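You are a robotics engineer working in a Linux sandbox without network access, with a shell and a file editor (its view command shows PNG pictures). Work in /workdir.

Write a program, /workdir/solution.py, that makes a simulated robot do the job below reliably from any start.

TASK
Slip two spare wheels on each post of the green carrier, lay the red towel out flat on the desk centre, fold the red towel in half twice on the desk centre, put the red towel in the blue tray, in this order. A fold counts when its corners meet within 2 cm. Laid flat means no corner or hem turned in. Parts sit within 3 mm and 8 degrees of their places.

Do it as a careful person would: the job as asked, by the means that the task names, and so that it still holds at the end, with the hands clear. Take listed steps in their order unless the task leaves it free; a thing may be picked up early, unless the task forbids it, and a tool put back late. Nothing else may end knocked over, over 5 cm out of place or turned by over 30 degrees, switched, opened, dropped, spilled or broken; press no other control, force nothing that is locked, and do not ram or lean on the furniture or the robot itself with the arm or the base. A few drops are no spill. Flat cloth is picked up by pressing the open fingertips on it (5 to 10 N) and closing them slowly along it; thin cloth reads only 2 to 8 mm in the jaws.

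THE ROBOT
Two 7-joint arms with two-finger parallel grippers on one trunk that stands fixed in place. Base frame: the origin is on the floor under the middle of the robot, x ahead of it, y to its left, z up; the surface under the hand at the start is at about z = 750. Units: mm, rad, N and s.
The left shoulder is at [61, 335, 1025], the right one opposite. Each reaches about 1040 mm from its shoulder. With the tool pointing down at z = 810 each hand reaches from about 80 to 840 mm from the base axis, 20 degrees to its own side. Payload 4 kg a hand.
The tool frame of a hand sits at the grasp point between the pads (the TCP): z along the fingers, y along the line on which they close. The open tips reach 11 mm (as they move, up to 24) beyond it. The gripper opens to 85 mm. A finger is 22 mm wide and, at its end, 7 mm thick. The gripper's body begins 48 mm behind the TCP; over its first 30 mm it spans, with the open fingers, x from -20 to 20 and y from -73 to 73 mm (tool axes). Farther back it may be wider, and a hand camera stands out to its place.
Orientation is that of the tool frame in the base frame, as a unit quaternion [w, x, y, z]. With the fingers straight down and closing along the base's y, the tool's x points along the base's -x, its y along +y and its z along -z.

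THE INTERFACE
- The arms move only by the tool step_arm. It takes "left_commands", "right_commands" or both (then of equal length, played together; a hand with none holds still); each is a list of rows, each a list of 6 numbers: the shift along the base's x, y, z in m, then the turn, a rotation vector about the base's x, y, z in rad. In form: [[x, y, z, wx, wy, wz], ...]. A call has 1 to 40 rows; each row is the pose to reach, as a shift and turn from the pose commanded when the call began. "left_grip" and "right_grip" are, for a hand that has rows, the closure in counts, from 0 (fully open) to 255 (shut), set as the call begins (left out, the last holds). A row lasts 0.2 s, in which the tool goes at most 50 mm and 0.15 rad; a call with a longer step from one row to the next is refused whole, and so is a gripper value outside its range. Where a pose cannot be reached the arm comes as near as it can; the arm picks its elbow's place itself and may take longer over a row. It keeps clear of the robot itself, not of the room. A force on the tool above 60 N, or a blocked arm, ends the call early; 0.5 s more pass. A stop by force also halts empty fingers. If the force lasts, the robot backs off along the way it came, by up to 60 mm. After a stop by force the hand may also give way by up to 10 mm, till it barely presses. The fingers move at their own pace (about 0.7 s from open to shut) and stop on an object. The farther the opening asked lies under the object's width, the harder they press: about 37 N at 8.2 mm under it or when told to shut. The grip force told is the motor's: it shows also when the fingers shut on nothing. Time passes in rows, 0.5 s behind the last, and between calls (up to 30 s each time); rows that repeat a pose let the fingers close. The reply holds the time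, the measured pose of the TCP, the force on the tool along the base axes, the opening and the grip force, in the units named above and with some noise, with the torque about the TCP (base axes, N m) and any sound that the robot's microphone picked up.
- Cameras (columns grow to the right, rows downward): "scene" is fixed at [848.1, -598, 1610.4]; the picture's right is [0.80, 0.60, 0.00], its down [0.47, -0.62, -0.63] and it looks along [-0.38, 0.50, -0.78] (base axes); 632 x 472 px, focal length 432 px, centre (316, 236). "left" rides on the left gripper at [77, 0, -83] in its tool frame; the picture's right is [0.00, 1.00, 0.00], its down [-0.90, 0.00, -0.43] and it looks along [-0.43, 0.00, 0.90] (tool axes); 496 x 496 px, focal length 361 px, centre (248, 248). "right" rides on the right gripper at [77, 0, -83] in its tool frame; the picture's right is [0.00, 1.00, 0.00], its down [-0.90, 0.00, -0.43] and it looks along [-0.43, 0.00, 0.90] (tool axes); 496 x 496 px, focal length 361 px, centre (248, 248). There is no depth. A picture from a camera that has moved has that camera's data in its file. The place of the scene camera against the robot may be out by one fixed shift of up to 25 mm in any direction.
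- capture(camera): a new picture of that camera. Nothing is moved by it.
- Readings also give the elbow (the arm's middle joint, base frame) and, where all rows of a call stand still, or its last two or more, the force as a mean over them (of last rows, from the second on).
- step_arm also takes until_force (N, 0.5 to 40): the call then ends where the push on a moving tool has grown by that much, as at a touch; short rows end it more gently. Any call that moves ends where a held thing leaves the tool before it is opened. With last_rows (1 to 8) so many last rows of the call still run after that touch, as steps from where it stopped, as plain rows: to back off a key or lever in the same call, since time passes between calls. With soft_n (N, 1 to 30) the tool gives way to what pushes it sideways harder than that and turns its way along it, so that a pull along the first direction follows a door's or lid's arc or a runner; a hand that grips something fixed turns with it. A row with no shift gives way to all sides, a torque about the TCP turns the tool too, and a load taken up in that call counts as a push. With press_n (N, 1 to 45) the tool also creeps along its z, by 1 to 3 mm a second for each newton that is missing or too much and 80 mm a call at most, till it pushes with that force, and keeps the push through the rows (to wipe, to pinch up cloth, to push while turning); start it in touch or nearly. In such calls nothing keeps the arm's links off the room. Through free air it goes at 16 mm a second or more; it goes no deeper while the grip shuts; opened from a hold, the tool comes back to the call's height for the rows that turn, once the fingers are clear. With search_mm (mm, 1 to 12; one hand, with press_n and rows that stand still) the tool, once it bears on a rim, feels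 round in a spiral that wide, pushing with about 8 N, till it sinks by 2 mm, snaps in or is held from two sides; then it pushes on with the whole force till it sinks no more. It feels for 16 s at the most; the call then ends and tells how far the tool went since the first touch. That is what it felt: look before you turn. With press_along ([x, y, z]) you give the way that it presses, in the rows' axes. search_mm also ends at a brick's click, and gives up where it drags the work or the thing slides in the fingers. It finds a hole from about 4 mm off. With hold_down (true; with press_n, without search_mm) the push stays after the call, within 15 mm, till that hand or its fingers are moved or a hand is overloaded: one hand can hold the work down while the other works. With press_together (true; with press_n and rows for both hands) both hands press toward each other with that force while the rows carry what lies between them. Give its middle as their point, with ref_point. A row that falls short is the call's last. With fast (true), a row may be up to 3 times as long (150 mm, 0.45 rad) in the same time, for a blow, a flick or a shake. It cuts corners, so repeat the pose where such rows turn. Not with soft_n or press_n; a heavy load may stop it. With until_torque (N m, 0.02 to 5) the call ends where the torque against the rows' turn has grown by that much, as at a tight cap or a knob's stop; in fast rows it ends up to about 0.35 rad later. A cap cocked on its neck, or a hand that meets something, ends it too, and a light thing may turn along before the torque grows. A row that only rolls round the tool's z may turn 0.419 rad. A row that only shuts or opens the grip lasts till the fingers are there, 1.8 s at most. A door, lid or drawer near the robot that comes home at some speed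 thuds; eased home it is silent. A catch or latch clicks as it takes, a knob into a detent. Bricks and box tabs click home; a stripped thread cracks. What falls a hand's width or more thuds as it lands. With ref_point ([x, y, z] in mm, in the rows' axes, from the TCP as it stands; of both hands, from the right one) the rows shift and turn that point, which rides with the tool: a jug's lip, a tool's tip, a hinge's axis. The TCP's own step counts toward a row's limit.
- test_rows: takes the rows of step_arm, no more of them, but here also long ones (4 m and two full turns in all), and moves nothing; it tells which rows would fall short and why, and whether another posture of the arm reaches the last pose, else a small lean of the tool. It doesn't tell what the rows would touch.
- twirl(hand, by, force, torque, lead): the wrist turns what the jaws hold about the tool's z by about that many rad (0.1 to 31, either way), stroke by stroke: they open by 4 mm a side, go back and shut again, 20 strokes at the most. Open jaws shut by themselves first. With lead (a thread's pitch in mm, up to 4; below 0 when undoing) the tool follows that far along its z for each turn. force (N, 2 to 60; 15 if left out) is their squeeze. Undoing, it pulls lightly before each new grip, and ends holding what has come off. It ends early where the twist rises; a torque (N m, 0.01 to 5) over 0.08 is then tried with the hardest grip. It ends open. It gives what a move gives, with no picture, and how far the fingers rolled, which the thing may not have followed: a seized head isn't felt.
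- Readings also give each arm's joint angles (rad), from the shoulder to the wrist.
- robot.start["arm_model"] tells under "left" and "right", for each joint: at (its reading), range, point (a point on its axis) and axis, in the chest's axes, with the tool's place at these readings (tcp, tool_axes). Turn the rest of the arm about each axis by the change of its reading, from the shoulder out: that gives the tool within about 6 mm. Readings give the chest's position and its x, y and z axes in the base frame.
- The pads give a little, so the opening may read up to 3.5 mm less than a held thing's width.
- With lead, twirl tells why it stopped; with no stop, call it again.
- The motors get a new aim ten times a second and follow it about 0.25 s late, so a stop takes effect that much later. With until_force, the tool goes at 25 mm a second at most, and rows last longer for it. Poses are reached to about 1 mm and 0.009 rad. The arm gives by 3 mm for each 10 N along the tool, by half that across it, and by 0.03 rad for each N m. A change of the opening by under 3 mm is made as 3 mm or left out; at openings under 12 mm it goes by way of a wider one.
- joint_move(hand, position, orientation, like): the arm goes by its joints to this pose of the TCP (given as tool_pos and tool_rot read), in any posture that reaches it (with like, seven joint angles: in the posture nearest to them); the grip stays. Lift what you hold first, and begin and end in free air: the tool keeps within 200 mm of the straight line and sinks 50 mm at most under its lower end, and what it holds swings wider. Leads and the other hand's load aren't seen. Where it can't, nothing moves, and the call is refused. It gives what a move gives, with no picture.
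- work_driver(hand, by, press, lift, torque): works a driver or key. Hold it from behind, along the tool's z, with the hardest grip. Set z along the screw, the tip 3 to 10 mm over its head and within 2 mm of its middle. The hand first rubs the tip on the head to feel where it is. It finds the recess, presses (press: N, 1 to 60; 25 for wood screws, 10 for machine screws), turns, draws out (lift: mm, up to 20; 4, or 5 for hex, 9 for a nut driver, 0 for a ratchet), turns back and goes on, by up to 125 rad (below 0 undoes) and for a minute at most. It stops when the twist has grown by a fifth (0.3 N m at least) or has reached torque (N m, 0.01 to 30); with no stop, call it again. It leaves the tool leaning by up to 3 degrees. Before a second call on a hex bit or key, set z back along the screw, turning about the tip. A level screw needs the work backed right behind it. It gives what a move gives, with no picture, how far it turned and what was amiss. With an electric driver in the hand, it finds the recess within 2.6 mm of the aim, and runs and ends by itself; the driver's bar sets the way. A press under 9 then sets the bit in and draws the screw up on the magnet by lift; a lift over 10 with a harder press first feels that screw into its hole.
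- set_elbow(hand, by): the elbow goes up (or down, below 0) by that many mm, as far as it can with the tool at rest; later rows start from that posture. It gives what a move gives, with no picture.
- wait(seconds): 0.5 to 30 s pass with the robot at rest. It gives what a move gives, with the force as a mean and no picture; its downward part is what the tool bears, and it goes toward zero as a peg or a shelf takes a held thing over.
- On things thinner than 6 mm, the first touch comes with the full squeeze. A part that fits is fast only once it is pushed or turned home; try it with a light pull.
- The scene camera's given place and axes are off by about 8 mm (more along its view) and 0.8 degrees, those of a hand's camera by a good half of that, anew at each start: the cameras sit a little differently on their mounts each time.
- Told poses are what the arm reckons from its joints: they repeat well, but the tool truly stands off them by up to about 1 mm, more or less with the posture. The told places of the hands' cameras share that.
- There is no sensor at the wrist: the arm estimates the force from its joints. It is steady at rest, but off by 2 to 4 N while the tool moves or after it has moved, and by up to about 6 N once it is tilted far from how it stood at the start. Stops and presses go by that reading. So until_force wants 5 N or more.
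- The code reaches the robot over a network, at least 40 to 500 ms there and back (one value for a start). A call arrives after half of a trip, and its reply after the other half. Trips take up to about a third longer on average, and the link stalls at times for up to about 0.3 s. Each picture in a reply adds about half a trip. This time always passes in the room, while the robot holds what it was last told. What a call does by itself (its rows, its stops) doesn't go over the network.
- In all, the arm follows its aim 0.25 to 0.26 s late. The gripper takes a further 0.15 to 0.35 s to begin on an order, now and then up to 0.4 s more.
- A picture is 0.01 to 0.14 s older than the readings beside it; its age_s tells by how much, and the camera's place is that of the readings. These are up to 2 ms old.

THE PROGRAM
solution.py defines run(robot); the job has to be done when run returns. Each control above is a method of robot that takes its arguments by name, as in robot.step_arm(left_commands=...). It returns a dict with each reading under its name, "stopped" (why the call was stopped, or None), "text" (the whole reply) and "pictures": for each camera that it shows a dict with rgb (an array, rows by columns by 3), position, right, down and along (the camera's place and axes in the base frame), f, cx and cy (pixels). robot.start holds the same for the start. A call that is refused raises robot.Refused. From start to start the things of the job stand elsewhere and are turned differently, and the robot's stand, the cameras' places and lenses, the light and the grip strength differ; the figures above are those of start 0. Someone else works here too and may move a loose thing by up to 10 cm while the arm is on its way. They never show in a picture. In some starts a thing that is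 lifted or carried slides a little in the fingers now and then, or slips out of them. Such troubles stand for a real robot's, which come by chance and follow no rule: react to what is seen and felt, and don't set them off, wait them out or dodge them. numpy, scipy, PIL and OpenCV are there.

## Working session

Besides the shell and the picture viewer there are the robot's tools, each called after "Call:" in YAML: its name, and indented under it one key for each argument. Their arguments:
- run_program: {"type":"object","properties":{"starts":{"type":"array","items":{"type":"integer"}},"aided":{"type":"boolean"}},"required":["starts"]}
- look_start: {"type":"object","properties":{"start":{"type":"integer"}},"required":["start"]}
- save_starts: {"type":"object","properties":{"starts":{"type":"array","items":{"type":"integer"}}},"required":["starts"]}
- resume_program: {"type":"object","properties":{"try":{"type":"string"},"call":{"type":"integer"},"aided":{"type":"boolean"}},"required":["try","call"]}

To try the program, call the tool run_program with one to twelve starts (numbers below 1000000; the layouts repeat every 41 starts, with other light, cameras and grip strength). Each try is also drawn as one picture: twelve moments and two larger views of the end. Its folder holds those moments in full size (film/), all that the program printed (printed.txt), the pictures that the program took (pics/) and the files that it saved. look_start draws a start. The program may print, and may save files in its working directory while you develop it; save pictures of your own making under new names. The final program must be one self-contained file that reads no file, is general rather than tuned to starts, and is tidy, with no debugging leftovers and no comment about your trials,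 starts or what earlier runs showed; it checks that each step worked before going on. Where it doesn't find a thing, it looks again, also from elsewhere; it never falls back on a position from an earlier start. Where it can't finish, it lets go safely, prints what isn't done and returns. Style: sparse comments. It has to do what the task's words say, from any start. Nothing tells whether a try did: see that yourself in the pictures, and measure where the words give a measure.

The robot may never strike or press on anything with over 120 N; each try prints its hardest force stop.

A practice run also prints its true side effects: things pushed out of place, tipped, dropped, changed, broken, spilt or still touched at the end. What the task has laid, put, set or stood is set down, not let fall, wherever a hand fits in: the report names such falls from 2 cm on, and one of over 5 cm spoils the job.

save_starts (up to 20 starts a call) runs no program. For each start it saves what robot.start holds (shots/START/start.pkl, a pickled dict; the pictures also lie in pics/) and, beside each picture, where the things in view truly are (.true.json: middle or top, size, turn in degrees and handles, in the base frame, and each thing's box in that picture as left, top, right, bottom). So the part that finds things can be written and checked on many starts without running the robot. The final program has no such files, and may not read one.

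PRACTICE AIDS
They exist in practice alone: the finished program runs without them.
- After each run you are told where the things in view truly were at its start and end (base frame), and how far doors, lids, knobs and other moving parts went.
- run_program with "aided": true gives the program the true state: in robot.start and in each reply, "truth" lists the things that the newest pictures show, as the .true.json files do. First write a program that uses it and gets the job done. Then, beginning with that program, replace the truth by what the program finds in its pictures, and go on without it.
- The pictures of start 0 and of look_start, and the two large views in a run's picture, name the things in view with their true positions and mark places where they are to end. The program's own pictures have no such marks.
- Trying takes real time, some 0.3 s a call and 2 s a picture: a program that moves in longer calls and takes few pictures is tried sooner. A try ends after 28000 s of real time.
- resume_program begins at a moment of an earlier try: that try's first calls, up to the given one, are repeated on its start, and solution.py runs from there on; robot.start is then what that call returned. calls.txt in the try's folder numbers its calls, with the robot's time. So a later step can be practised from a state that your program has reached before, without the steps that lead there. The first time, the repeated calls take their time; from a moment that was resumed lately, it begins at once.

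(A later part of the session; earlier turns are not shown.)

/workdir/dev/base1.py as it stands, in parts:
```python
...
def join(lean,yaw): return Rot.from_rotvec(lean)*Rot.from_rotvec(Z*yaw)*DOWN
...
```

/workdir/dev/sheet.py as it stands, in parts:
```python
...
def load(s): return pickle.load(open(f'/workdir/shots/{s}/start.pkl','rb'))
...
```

```bash
cd /workdir && ls && ls runs | tail -12 && cat dev/base1.py && cat dev/e12.py && ls runs/023_start1/pics
```

```text
dev
pics
runs
shots
solution.py
start0
v
017_start2
018_start2
019_start2
020_start2
021_start2
022_start2
023_start1
023_start11
023_start13
023_start14
023_start23
023_start5
import time, pickle
import numpy as np, cv2
from scipy.spatial.transform import Rotation as Rot, Slerp
np.set_printoptions(precision=1,suppress=True,linewidth=200)
Z=np.array([0,0,1.])
LR=('left','right')
SH={'left':np.array([61,335,1025.]),'right':np.array([61,-335,1025.])}
DOWN=Rot.from_quat([0,1,0,0])
def v3(p,z): return np.array([p[0],p[1],z],float)
def unit(v): v=np.asarray(v,float); return v/np.linalg.norm(v)
def down(yaw=180.,tilt=0.,roll=0.):
    "yaw in deg: 180 has the camera on the far side; tilt>0 points the fingers to the camera side"
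    return Rot.from_euler('z',yaw,degrees=True)*Rot.from_euler('y',tilt,degrees=True)*Rot.from_euler('x',roll,degrees=True)*DOWN
def split(h,p,R):
    z=R.apply(Z); ax=np.cross(-Z,z); n=np.linalg.norm(ax)
    lean=ax/n*np.arctan2(n,-z[2]) if n>1e-9 else np.zeros(3)
    yaw=(Rot.from_rotvec(-lean)*R*DOWN.inv()).as_rotvec()[2]
    w=p-310*z-SH[h]; a=np.arctan2(w[1],w[0])
    return lean,a+(yaw-a)%(2*np.pi)
def join(lean,yaw): return Rot.from_rotvec(lean)*Rot.from_rotvec(Z*yaw)*DOWN
def reach(h,p,R): return np.linalg.norm(np.array(p)-310*R.apply(Z)-SH[h])
def counts(w): return int(np.clip(round(np.interp(w,[0,45.6,85.2],[228,120,0])),0,255)) if w>0 else 255
class B:
    def __init__(s,robot):
        s.r=robot; s.last=dict(robot.start); s.cmd={}
        for h in LR: s.sync(h)
    def sync(s,h): s.cmd[h]=(s.pos(h),s.rot(h))
    def take(s,o):
        s.last.update(o); return o
    def pos(s,h): return np.array(s.last[h+'_tool_pos'],float)
    def rot(s,h):
        q=s.last[h+'_tool_rot']; return Rot.from_quat([q[1],q[2],q[3],q[0]])
    def path(s,ways,step=40.,turn=.135,grip={},hold=0,**kw):
        "ways: hand -> list of (pos, rot); the lists are of equal length"
        rows={h:[] for h in ways}; at={h:s.cmd[h] for h in ways}
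        for i in range(len(next(iter(ways.values())))):
            D={}; n=1
            for h in ways:
                p,R=ways[h][i]; p0,R0=at[h]
                p=p0 if p is None else np.array(p,float); R=R0 if R is None else R
                l0,y0=split(h,p0,R0); l1,y1=split(h,p,R)
                if abs(y1-y0)>5.7: y1-=np.sign(y1-y0)*2*np.pi
                D[h]=(p-p0,l0,l1-l0,y0,y1-y0); n=max(n,int(np.ceil(np.linalg.norm(p-p0)/step-1e-6)),int(np.ceil((np.linalg.norm(l1-l0)+abs(y1-y0))/turn-1e-6)))
            for h,(d,l0,dl,y0,dy) in D.items():
                p0,R0=at[h]
                rows[h]+=[(p0+d*k/n,join(l0+dl*k/n,y0+dy*k/n)) for k in range(1,n+1)]; at[h]=rows[h][-1]
        for h in ways: rows[h]+=[rows[h][-1]]*hold
        while len(rows[h]):
            a={}; n=min(40,len(rows[h]))
            for g in ways:
                p0,R0=s.cmd[g]
                while max(np.linalg.norm((R*R0.inv()).as_rotvec()) for p,R in rows[g][:n])>2.9: n-=1
            for g in ways:
                p0,R0=s.cmd[g]
                a[g+'_commands']=[[*map(float,(p-p0)/1000),*map(float,(R*R0.inv()).as_rotvec())] for p,R in rows[g][:n]]
                if g in grip: a[g+'_grip']=counts(grip[g])
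                s.cmd[g]=rows[g][n-1]; rows[g]=rows[g][n:]
            t=time.time()
            o=s.take(s.r.step_arm(**a,**kw))
            err=max(np.linalg.norm(s.pos(g)-s.cmd[g][0]) for g in ways)
            print('move %.0fs clk %.1f err %.1f'%(time.time()-t,o['clock'],err),(o['stopped'] or '')[:110],*[(g[0],o[g+'_tool_pos'],o[g+'_ft_force'],o[g+'_width']) for g in ways])
            if err>14 and 'press_n' not in kw and not o['stopped']: print('   SHORT',[l for l in o['text'].split('\n') if not l.startswith(('left_','right_','chest','clock'))],[(o[g+'_joint angles'],o[g+'_elbow']) for g in ways])
            if o['stopped'] or 'press_n' in kw or err>14:
                for g in ways: s.sync(g)
                if o['stopped']: break
        return o
    def move(s,goals,**kw): return s.path({h:[g] for h,g in goals.items()},**kw)
    def by(s,goals,**kw): return s.move({h:(s.cmd[h][0]+g,None) for h,g in goals.items()},**kw)
    def grip(s,g,**kw): return s.move({h:(None,None) for h in g},grip=g,**kw)
    def jm(s,h,p,R):
        p=np.array(p,float); w=p-310*R.apply(Z)-SH[h]; a=np.arctan2(w[1],w[0]); sg=-1 if h=='left' else 1
        like=[sg*a,.6,0,1.4,0,1.2,0]
        q=R.as_quat(); o=s.take(s.r.joint_move(hand=h,position=list(map(float,p)),orientation=[float(q[i]) for i in (3,0,1,2)],like=list(map(float,like)))); s.sync(h)
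        print('jm',h,o['clock'],o[h+'_tool_pos'],o[h+'_joint angles'],np.round(like,2).tolist(),o['stopped']); return o
    def cap(s,c):
        o=s.take(s.r.capture(camera=c)); return o['pictures'][c]
    def towel(s,c='scene'):
        s.cap(c)
        for t in s.last.get('truth',[]):
            if t['name']=='red towel':
                C=np.array(t['own_corners']); print('TOWEL',t['own_corners'],'open',t['lies_open'],'top',t['top_z'],'sides',np.linalg.norm(C-np.roll(C,-1,0),axis=1),{k:v for k,v in t.items() if k not in('own_corners','lies_open','top_z','name','box','corners')}); return C
def tip(w): return np.interp(w,[0,20,45,65,85],[24,23.5,21,17,11])
def pinch(b,G,w=36,force=7.,z=750,high=90):
    "G: hand -> (xy, R)"
    def tcp(p,R,zz): return v3(p,zz)-R.apply(Z)*tip(w)+Z*11*abs(R.apply([1,0,0])[2])
    b.move({h:(tcp(p,R,z+high),R) for h,(p,R) in G.items()},grip={h:w for h in G})
    b.move({h:(tcp(p,R,z+8),R) for h,(p,R) in G.items()})
    b.move({h:(None,None) for h in G},press_n=force,hold=4,press_along=[0,0,-1])
    b.move({h:(None,None) for h in G},press_n=force,hold=5,press_along=[0,0,-1],grip={h:0 for h in G})
def lean(R,dx=0,dy=0):
    "turn R so that the fingers point dx degrees toward +x and dy degrees toward +y"
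    return Rot.from_rotvec(np.radians([dy,-dx,0]))*R
def overhead(b,x=560,y=-40):
    b.move({'left':([450,330,1000],down()),'right':([x,y,1100],down(180,25))},grip={'left':85,'right':85}); C=b.towel('right'); return C
def arc(P,E,R0,R1,h,H=120,z1=765,n=16):
    l0,y0=split(h,v3(P,775),R0); l1,y1=split(h,v3(E,775),R1); out=[]
    for t in np.linspace(0,1,n+1)[1:]:
        s=(1-np.cos(np.pi*t))/2; Rh=join(l0+(l1-l0)*s,y0+(y1-y0)*s)
        out.append((v3(P+(E-P)*s,757+(z1-757)*t+H*np.sin(np.pi*t))-Rh.apply(Z)*24,Rh))
    return out
def pinch2(b,G,w=36,force=7.,z=750,high=50):
    def tcp(p,R,zz): return v3(p,zz)-R.apply(Z)*tip(w)+Z*(11*abs(R.apply([1,0,0])[2])+(w/2+7)*abs(R.apply([0,1,0])[2]))
    b.move({h:(tcp(p,R,z+high),R) for h,(p,R) in G.items()},grip={h:w for h in G})
    b.move({h:(tcp(p,R,z+6),R) for h,(p,R) in G.items()})
    b.move({h:(None,None) for h in G},press_n=force,hold=4,press_along=[0,0,-1])
    for h in G: b.cap(h)
    b.move({h:(None,None) for h in G},press_n=force,hold=5,press_along=[0,0,-1],grip={h:0 for h in G})
def pinch3(b,G,w=44,force=7.,z=750,high=50,steps=(32,20,0)):
    def tcp(p,R,zz): return v3(p,zz)-R.apply(Z)*tip(w)+Z*(11*abs(R.apply([1,0,0])[2])+(w/2+7)*abs(R.apply([0,1,0])[2]))
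    b.move({h:(tcp(p,R,z+high),R) for h,(p,R) in G.items()},grip={h:w for h in G})
    b.move({h:(tcp(p,R,z+10),R) for h,(p,R) in G.items()},hold=1)
    b.move({h:(None,None) for h in G},press_n=force,hold=5,press_along=[0,0,-1])
    for s in steps: b.move({h:(None,None) for h in G},press_n=force,hold=1,press_along=[0,0,-1],grip={h:s for h in G})
def edge2(b,G,out,w=38,force=7.,steps=(30,22,15,0),thick=6.,z=750,high=45):
    ax=np.cross(v3(out,0),-Z)
    def pose(h,s): return Rot.from_rotvec(ax*np.arcsin(thick/(s+7)))*G[h][1]
    def tcp(p,R,zz): return v3(p,zz)-R.apply(Z)*tip(w)+Z*(11*abs(R.apply([1,0,0])[2])+(w/2+7)*abs(R.apply([0,1,0])[2]))
    b.move({h:(tcp(p,pose(h,w),z+high),pose(h,w)) for h,(p,R) in G.items()},grip={h:w for h in G})
    b.move({h:(tcp(p,pose(h,w),z+5),pose(h,w)) for h,(p,R) in G.items()},hold=1)
    b.move({h:(None,None) for h in G},press_n=force,hold=5,press_along=[0,0,-1])
    for s in steps: b.move({h:(None,pose(h,max(s,13))) for h in G},press_n=force,hold=2,press_along=[0,0,-1],grip={h:s for h in G})
def eye(h,target,dist,yaw,tilt):
    R=down(yaw,tilt); cam=np.array(target,float)-dist*R.apply([-.43,0,.903])
    return cam-R.apply([77,0,-83]),R
def run(robot):
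    b=B(robot)
    T=robot.start['truth']
    W=np.mean([t['centre'] for t in T if t['name'] in('white-rimmed spare wheel','green wheel carrier')],0); W[2]=760
    tw=np.array([t['centre'] for t in T if t['name']=='red towel'][0],float); tw[2]=760
    def az(h,p): return np.degrees(np.arctan2(p[1]-SH[h][1],p[0]-SH[h][0]))
    a=az('right',W)
    b.jm('right',*eye('right',W,420,180+a,25)); b.cap('right')
    for d,y,t in((300,-70,25),(300,70,25),(260,0,50),(260,0,0)):
        b.move({'right':eye('right',W,d,180+a+y,t)},hold=2); b.cap('right')
    for t in T:
        if t['name']=='green wheel carrier': C=np.array(t['centre'],float); cy=t['yaw']
    for t in (25,50,0):
        b.move({'right':eye('right',C,220,180+a,t)},hold=2); b.cap('right')
    b.move({'right':eye('right',tw,480,180+az('right',tw),35)},hold=2); b.cap('right')
    b.move({'right':eye('right',W,420,180+a,25)})
    L=tw+[-20,150,0]
    if L[1]>-200:
        a=az('left',L)
        b.jm('left',*eye('left',L,420,180+a,30)); b.cap('left')
        for d,y,t in((350,-70,25),(350,70,25),(300,0,55),(300,0,10)):
            b.move({'left':eye('left',L,d,180+a+y,t)},hold=2); b.cap('left')
000_left.json
000_left.png
000_right.json
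000_right.png
000_scene.json
000_scene.png
003_right.json
003_right.png
005_right.json
005_right.png
009_right.json
009_right.png
012_right.json
012_right.png
014_right.json
014_right.png
017_right.json
017_right.png
019_right.json
019_right.png
022_right.json
022_right.png
024_right.json
024_right.png
029_left.json
029_left.png
031_left.json
031_left.png
035_left.json
035_left.png
038_left.json
038_left.png
040_left.json
040_left.png
```

```bash
cd /workdir && cat dev/m.py dev/crop.py dev/tab.py; cat runs/023_start1/pics/003_right.json; echo; cat runs/023_start1/printed.txt | cut -c1-220; python dev/m.py v/a.png 4 0.9 runs/023_start1/pics/0{03,05,09,12,14,17,19,22}_right.png
```

```text
import sys,cv2,numpy as np,glob,os
# m.py out cols scale files...
out,cols,sc=sys.argv[1],int(sys.argv[2]),float(sys.argv[3])
ims=[]
for f in sys.argv[4:]:
    im=cv2.imread(f); im=cv2.resize(im,None,fx=sc,fy=sc,interpolation=cv2.INTER_AREA if sc<1 else cv2.INTER_CUBIC)
    cv2.putText(im,os.path.basename(f)[:-4],(3,14),0,0.5,(0,0,0),3); cv2.putText(im,os.path.basename(f)[:-4],(3,14),0,0.5,(0,255,255),1); ims.append(im)
H=max(i.shape[0] for i in ims); W=max(i.shape[1] for i in ims)
ims=[cv2.copyMakeBorder(i,0,H-i.shape[0],0,W-i.shape[1],0) for i in ims]
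while len(ims)%cols: ims.append(ims[0]*0)
cv2.imwrite(out,np.vstack([np.hstack(ims[i:i+cols]) for i in range(0,len(ims),cols)]))
import sys,cv2,numpy as np,os
# crop.py out cols x0 y0 x1 y1 scale files
out,cols=sys.argv[1],int(sys.argv[2]); x0,y0,x1,y1=map(int,sys.argv[3:7]); sc=float(sys.argv[7]); ims=[]
for f in sys.argv[8:]:
    im=cv2.imread(f)[y0:y1,x0:x1]; im=cv2.resize(im,None,fx=sc,fy=sc,interpolation=cv2.INTER_CUBIC)
    im=(255*(im/255.)**.75).astype(np.uint8)
    cv2.putText(im,os.path.basename(f)[:-4],(3,14),0,0.5,(0,0,0),3); cv2.putText(im,os.path.basename(f)[:-4],(3,14),0,0.5,(0,255,255),1); ims.append(im)
while len(ims)%cols: ims.append(ims[0]*0)
cv2.imwrite(out,np.vstack([np.hstack(ims[i:i+cols]) for i in range(0,len(ims),cols)]))
import json,numpy as np,sys
def things(s):
    D={}
    for c in ('scene','left','right'):
        for t in json.load(open(f'shots/{s}/pics/000_{c}.true.json'))['things']:
            D[(t['name'],tuple(t.get('centre') or t.get('top')))]=t
    return list(D.values())
if __name__=='__main__':
  for s in range(40):
    T=things(s)
    if s==1:
        for t in T:
            if any(k in t['name'] for k in('carrier','spare','tray','desk')): print(t)
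    g=lambda n:[t for t in T if t['name']==n]
    o=g('desk centre')[0]; O=np.array(o.get('top') or o.get('centre'))
    c=g('green wheel carrier'); 
    print(s,O.astype(int).tolist(),'C',[(np.array(t['centre']).astype(int).tolist(),{k:v for k,v in t.items() if 'turn' in k or 'tilt' in k or 'yaw' in k}) for t in c],'W',[np.array(t['centre']).astype(int).tolist() for t in g('white-rimmed spare wheel')],'T',[np.array(t['top'][:2]).astype(int).tolist() for t in g('pit tray')])
{"position": [611.2, -244.5, 1181.6], "right": [0.1617, -0.9869, 0.0037], "down": [-0.9869, -0.1616, 0.0102], "along": [-0.0095, -0.0053, -0.9999], "f": 360.6, "cx": 248.0, "cy": 248.0, "age_s": 0.018}
jm right 8.6 [576.4, -251.4, 1072.0] [-0.101, 0.23, -0.314, 1.616, 0.112, 0.871, -0.079] [0.16, 0.6, 0.0, 1.4, 0.0, 1.2, 0.0] None
move 2s clk 13.2 err 0.7  ('r', [592.0, -217.2, 952.0], [1.7, 0.1, 0.8], 85.2)
move 4s clk 20.4 err 0.8  ('r', [602.0, -277.0, 952.5], [0.0, -0.4, 1.3], 85.2)
move 4s clk 28.0 err 2.8  ('r', [517.8, -260.6, 885.0], [-1.2, 0.6, 0.3], 85.2)
move 2s clk 31.7 err 1.1  ('r', [642.4, -239.4, 912.0], [0.6, 0.5, 0.5], 85.2)
move 2s clk 34.6 err 0.5  ('r', [696.6, -239.0, 899.7], [-0.6, -0.1, -0.5], 85.2)
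move 2s clk 37.7 err 0.6  ('r', [653.1, -246.2, 875.2], [-1.0, 0.4, 0.6], 85.2)
move 4s clk 41.7 err 0.7  ('r', [746.9, -230.8, 902.9], [0.7, -0.2, 1.6], 85.2)
move 2s clk 45.6 err 1.1  ('r', [627.8, -29.9, 1122.3], [0.2, 0.3, 0.4], 85.2)
move 1s clk 48.6 err 1.2  ('r', [576.2, -251.1, 1073.3], [0.3, 0.6, 0.5], 85.2)
jm left 56.6 [635.2, 180.1, 1068.3] [0.539, 0.342, 0.408, 1.524, -0.241, 0.791, 0.206] [0.26, 0.6, 0.0, 1.4, 0.0, 1.2, 0.0] None
move 3s clk 61.5 err 0.7  ('l', [687.7, 196.9, 1002.0], [-0.9, -2.0, -0.1], 85.2)
move 4s clk 68.5 err 0.6  ('l', [672.2, 138.6, 1002.4], [0.0, 0.3, -1.3], 85.2)
move 3s clk 73.8 err 0.9  ('l', [570.5, 197.8, 910.1], [1.0, -5.8, 0.5], 85.2)
move 2s clk 77.9 err 0.7  ('l', [708.2, 160.1, 954.0], [-1.3, 0.5, 0.4], 85.2)
```

View /workdir/v/a.png

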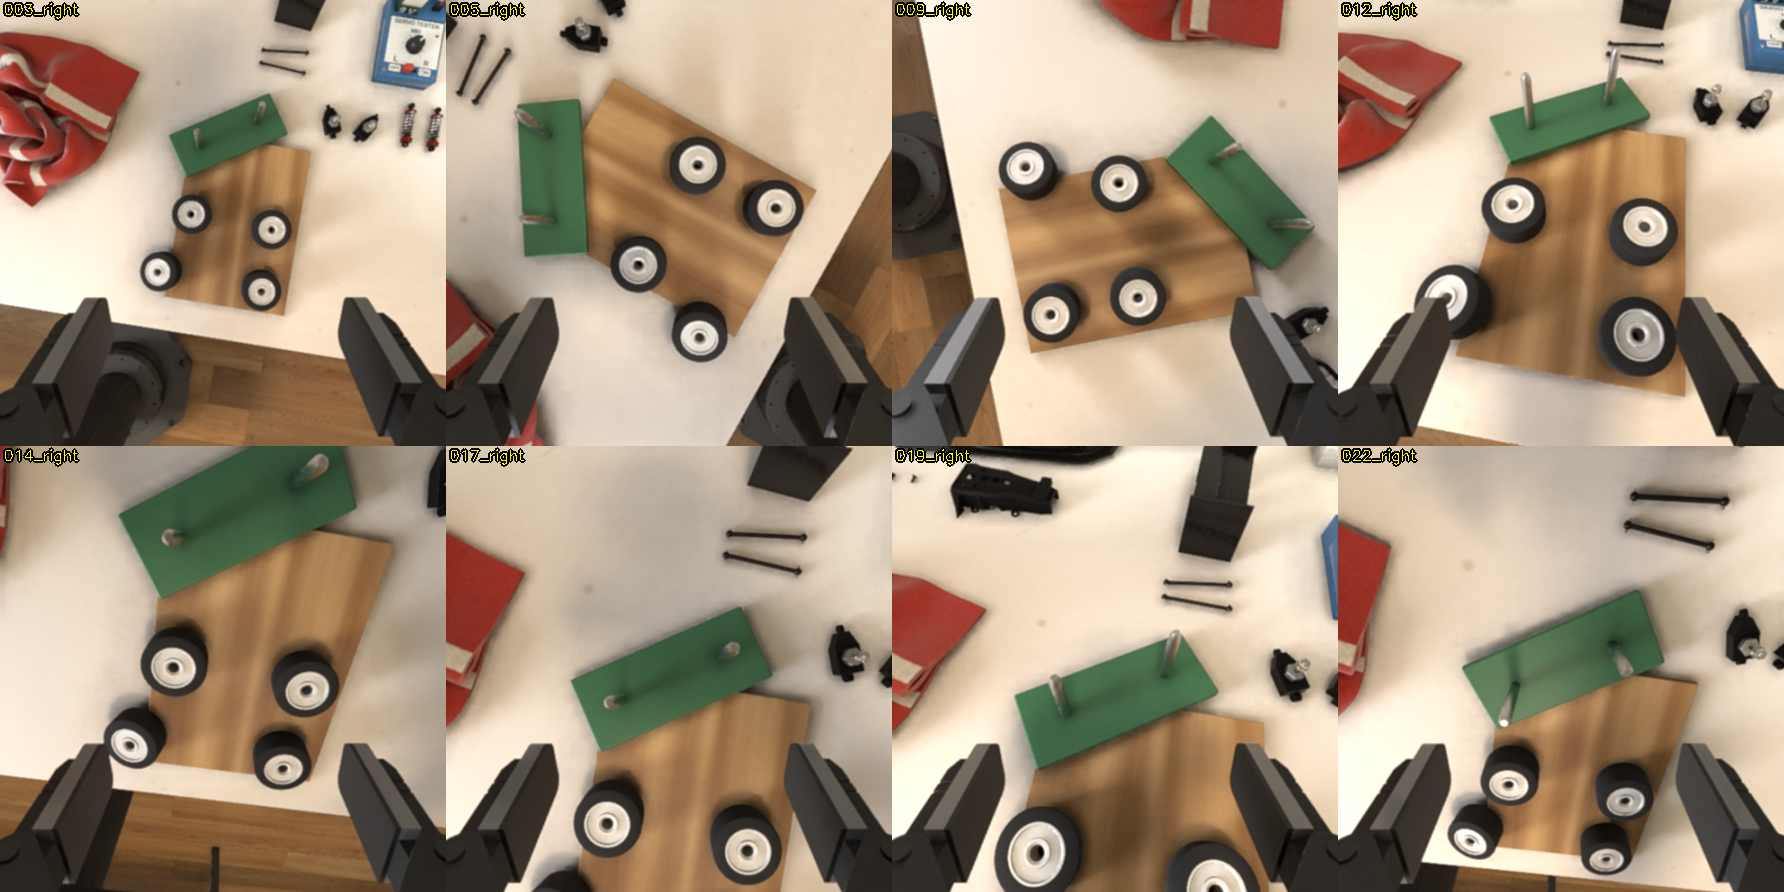

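```bash
cd /workdir && for s in 5 11 13 14 23; do ls runs/023_start$s/pics/*_right.png | tr '\n' ' '; echo; done; python - <<'E'
import glob,os
fs=[]
for s in (5,11,13,14,23):
    L=sorted(glob.glob(f'runs/023_start{s}/pics/*_right.png'))
    fs+=[L[1],L[2],L[4],L[6],L[7]]
os.system('python dev/m.py v/a.png 5 0.75 '+' '.join(fs))
E
```

```text
runs/023_start5/pics/000_right.png runs/023_start5/pics/003_right.png runs/023_start5/pics/005_right.png runs/023_start5/pics/008_right.png runs/023_start5/pics/010_right.png runs/023_start5/pics/013_right.png runs/023_start5/pics/015_right.png runs/023_start5/pics/017_right.png runs/023_start5/pics/020_right.png runs/023_start5/pics/022_right.png 
runs/023_start11/pics/000_right.png runs/023_start11/pics/003_right.png runs/023_start11/pics/005_right.png runs/023_start11/pics/008_right.png runs/023_start11/pics/010_right.png runs/023_start11/pics/013_right.png runs/023_start11/pics/015_right.png runs/023_start11/pics/017_right.png runs/023_start11/pics/020_right.png runs/023_start11/pics/022_right.png 
runs/023_start13/pics/000_right.png runs/023_start13/pics/003_right.png runs/023_start13/pics/005_right.png runs/023_start13/pics/008_right.png runs/023_start13/pics/010_right.png runs/023_start13/pics/013_right.png runs/023_start13/pics/015_right.png runs/023_start13/pics/017_right.png runs/023_start13/pics/020_right.png runs/023_start13/pics/022_right.png 
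runs/023_start14/pics/000_right.png runs/023_start14/pics/003_right.png runs/023_start14/pics/005_right.png runs/023_start14/pics/008_right.png runs/023_start14/pics/010_right.png runs/023_start14/pics/013_right.png runs/023_start14/pics/015_right.png runs/023_start14/pics/017_right.png runs/023_start14/pics/020_right.png runs/023_start14/pics/022_right.png 
runs/023_start23/pics/000_right.png runs/023_start23/pics/003_right.png runs/023_start23/pics/005_right.png runs/023_start23/pics/008_right.png runs/023_start23/pics/010_right.png runs/023_start23/pics/013_right.png runs/023_start23/pics/015_right.png runs/023_start23/pics/017_right.png runs/023_start23/pics/020_right.png runs/023_start23/pics/022_right.png 
```

View /workdir/v/a.png

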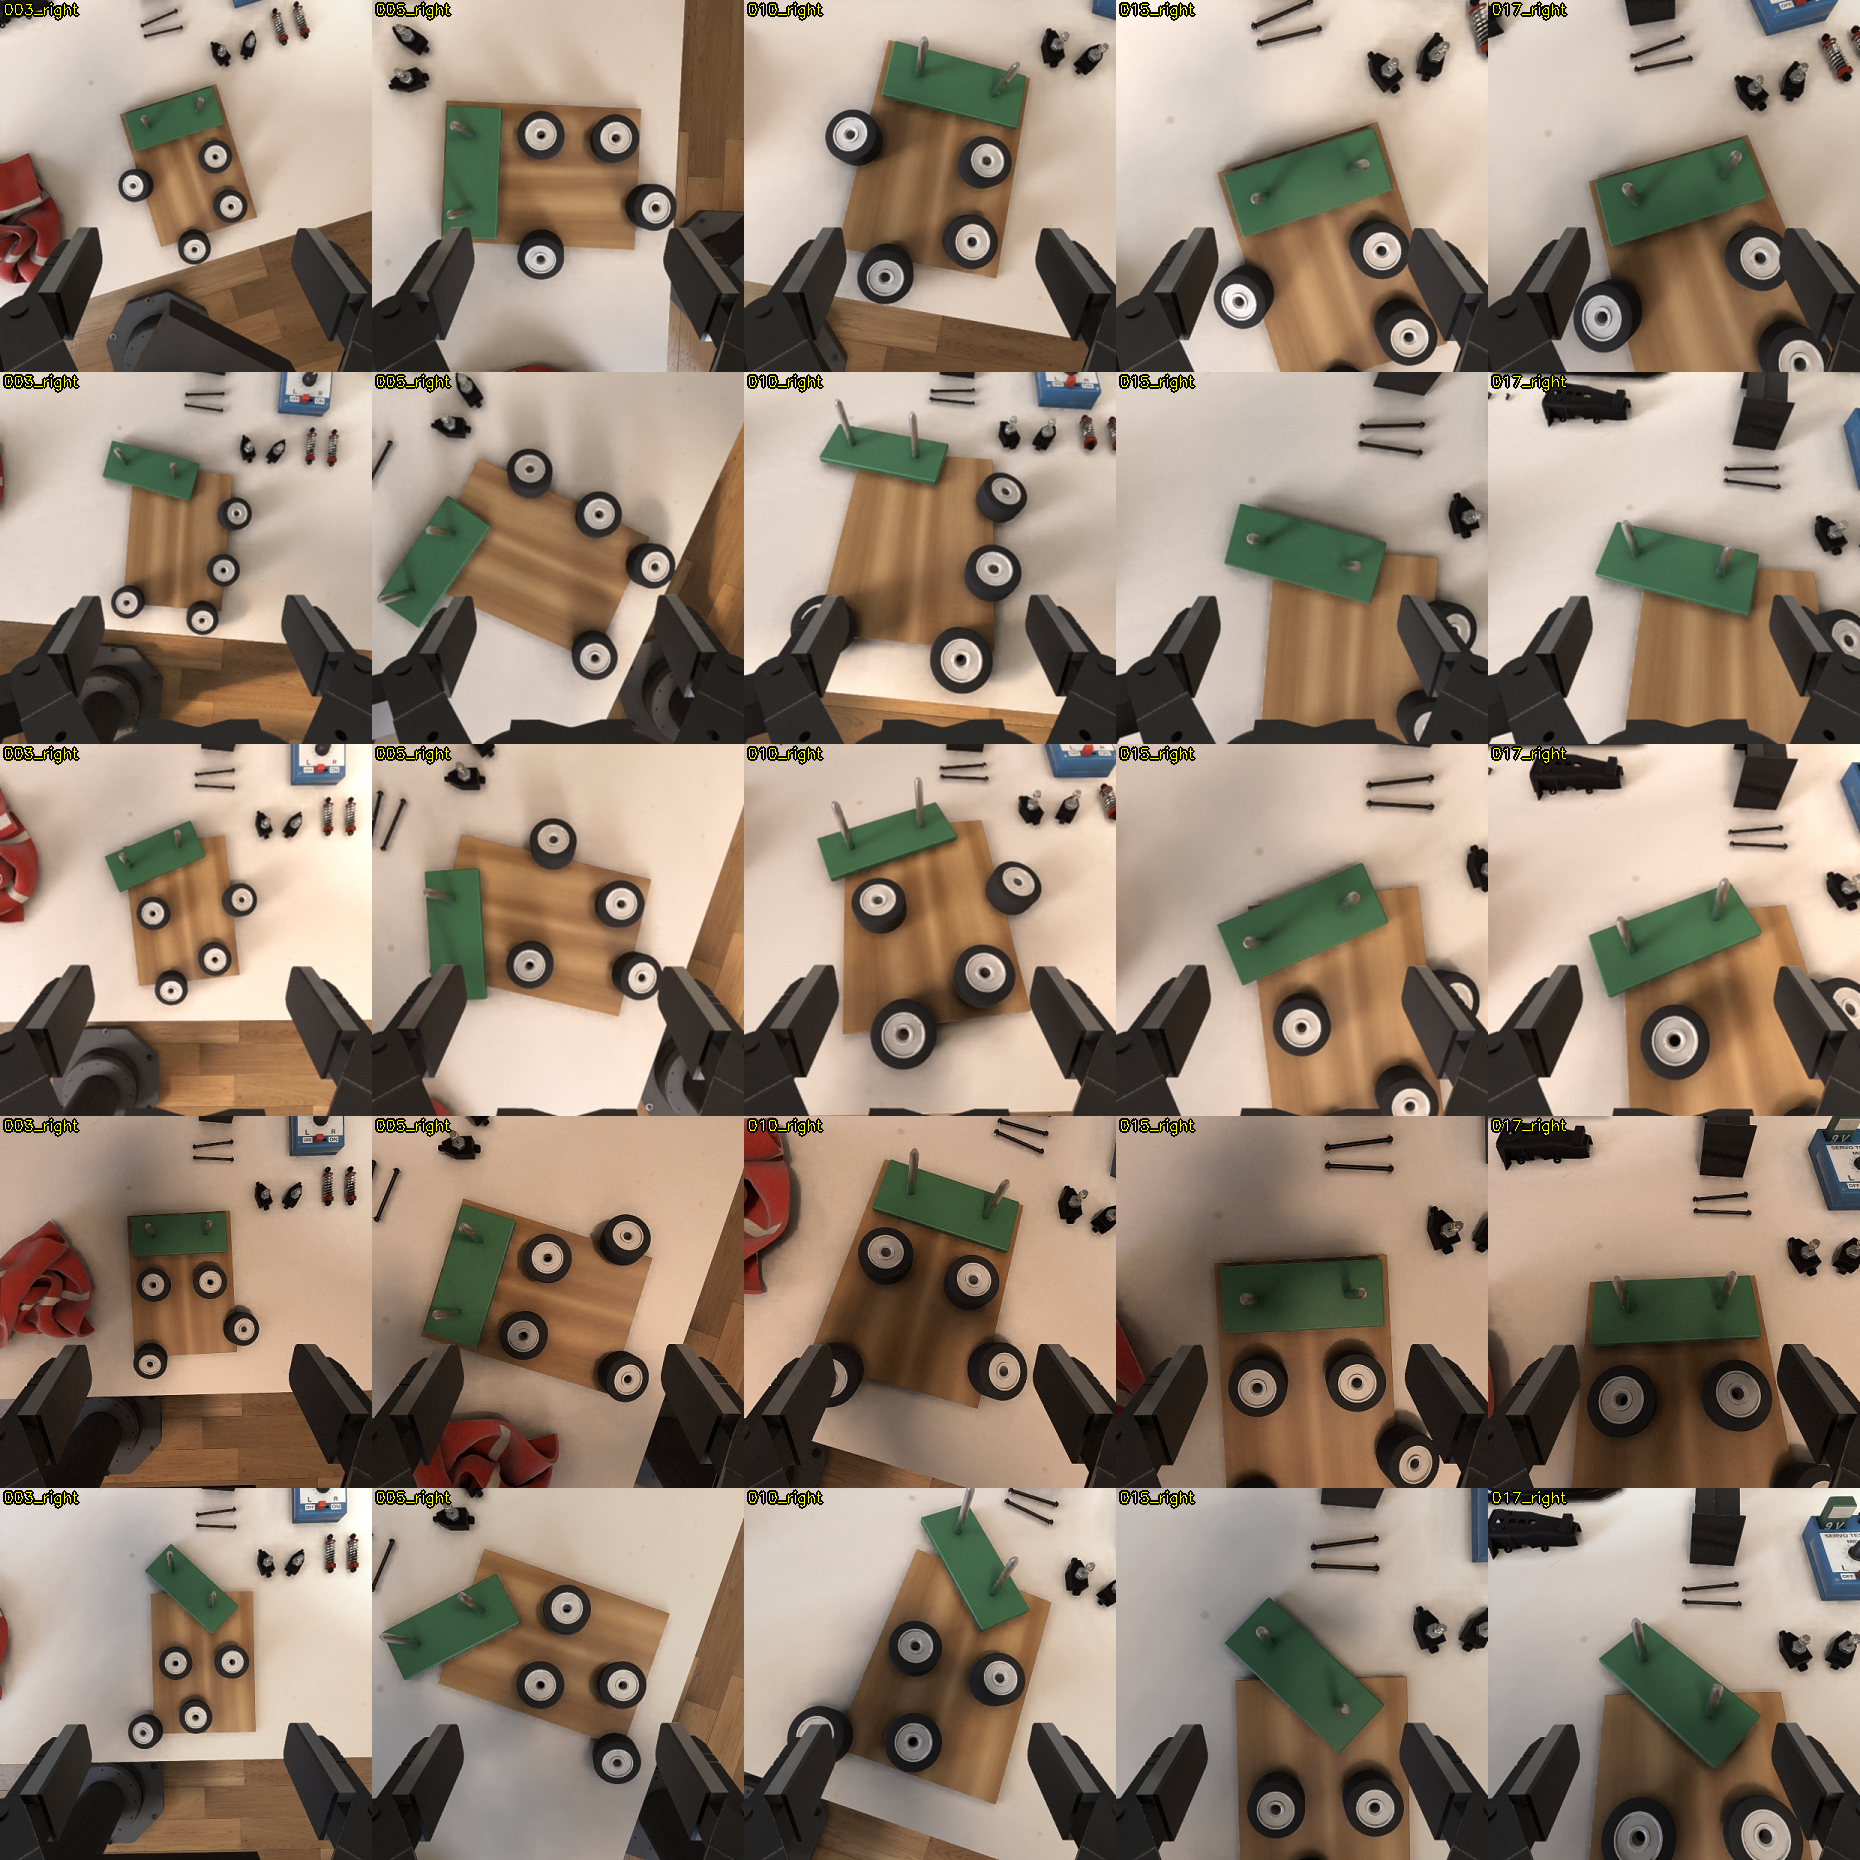

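```bash
cd /workdir && python - <<'E'
import cv2,numpy as np,json
a=cv2.imread('runs/023_start1/pics/019_right.png'); b=cv2.imread('runs/023_start1/pics/017_right.png'); c=cv2.imread('runs/023_start14/pics/015_right.png'); d=cv2.imread('runs/023_start1/pics/012_right.png')
def cr(i,x,y,r): return cv2.resize(cv2.getRectSubPix(i,(2*r,2*r),(x,y)),(600,600),interpolation=cv2.INTER_CUBIC)
cv2.imwrite('v/a.png',np.vstack([np.hstack([cr(a,160,440,55),cr(b,180,420,55),cr(c,190,360,55)]),np.hstack([cr(a,190,280,55),cr(b,185,285,55),cr(d,210,115,55)])]))
for t in json.load(open('shots/1/pics/000_scene.true.json'))['things']:
    if any(k in t['name'] for k in('carrier','spare','tray','desk','board')): print(t)
E
ls runs/023_start1; python -c "
import json;print(json.load(open('/workdir/shots/1/pics/000_scene.json')))"
```

```text
{'name': 'green wheel carrier', 'centre': [729.0, -234.0, 787.0], 'size': [144.0, 60.0, 66.0], 'yaw': -57.0, 'tilt': 4, 'foot_top_z': [749.0, 824.0], 'box': [114, 161, 186, 208]}
{'name': 'white-rimmed spare wheel', 'centre': [540.0, -177.0, 767.0], 'size': [50.0, 50.0, 24.0], 'yaw': 138.0, 'tilt': 13, 'foot_top_z': [747.0, 786.0], 'box': [230, 158, 253, 183]}
{'name': 'white-rimmed spare wheel', 'centre': [537.0, -307.0, 768.0], 'size': [50.0, 50.0, 24.0], 'yaw': -90.0, 'tilt': 0, 'foot_top_z': [756.0, 780.0], 'box': [207, 126, 230, 148]}
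{'name': 'white-rimmed spare wheel', 'centre': [618.0, -205.0, 768.0], 'size': [50.0, 50.0, 24.0], 'yaw': 104.0, 'tilt': 0, 'foot_top_z': [756.0, 780.0], 'box': [190, 163, 215, 187]}
{'name': 'white-rimmed spare wheel', 'centre': [615.0, -307.0, 768.0], 'size': [50.0, 50.0, 24.0], 'yaw': -90.0, 'tilt': 0, 'foot_top_z': [756.0, 780.0], 'box': [174, 137, 198, 159]}
{'name': 'desk centre', 'top': [665.0, 60.0, 750.0], 'size': [470.0, 390.0], 'yaw': -90.0}
{'name': 'pit tray', 'top': [604.0, 414.0, 754.0], 'size': [194.0, 254.0], 'yaw': -87.0}
{'name': 'small plywood board', 'centre': [615.0, -265.0, 753.0], 'size': [160.0, 220.0, 6.0], 'yaw': -90.0, 'tilt': 0, 'foot_top_z': [750.0, 756.0], 'box': [135, 134, 255, 197]}
{'name': 'hub carrier', 'centre': [768.0, -364.0, 766.0], 'size': [20.0, 46.0, 33.0], 'yaw': -70.0, 'tilt': 0, 'foot_top_z': [750.0, 783.0], 'box': [104, 151, 123, 168]}
{'name': 'blue tray', 'centre': [604.0, 414.0, 765.0], 'size': [200.0, 260.0, 30.0], 'yaw': -87.0, 'tilt': 0, 'foot_top_z': [750.0, 780.0], 'box': [266, 323, 482, 472]}
{'name': 'hub carrier', 'centre': [767.0, -411.0, 766.0], 'size': [20.0, 46.0, 33.0], 'yaw': -120.0, 'tilt': 0, 'foot_top_z': [750.0, 783.0], 'box': [97, 139, 118, 154]}
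calls.txt
film
film.png
pics
printed.txt
solution.py
{'position': [838.7, 679.9, 1561.1], 'right': [-0.8619, 0.507, 0.0], 'down': [0.3781, 0.6429, -0.6661], 'along': [-0.3377, -0.5742, -0.7458], 'f': 545.0, 'cx': 316.0, 'cy': 236.0, 'age_s': 0.029}
```

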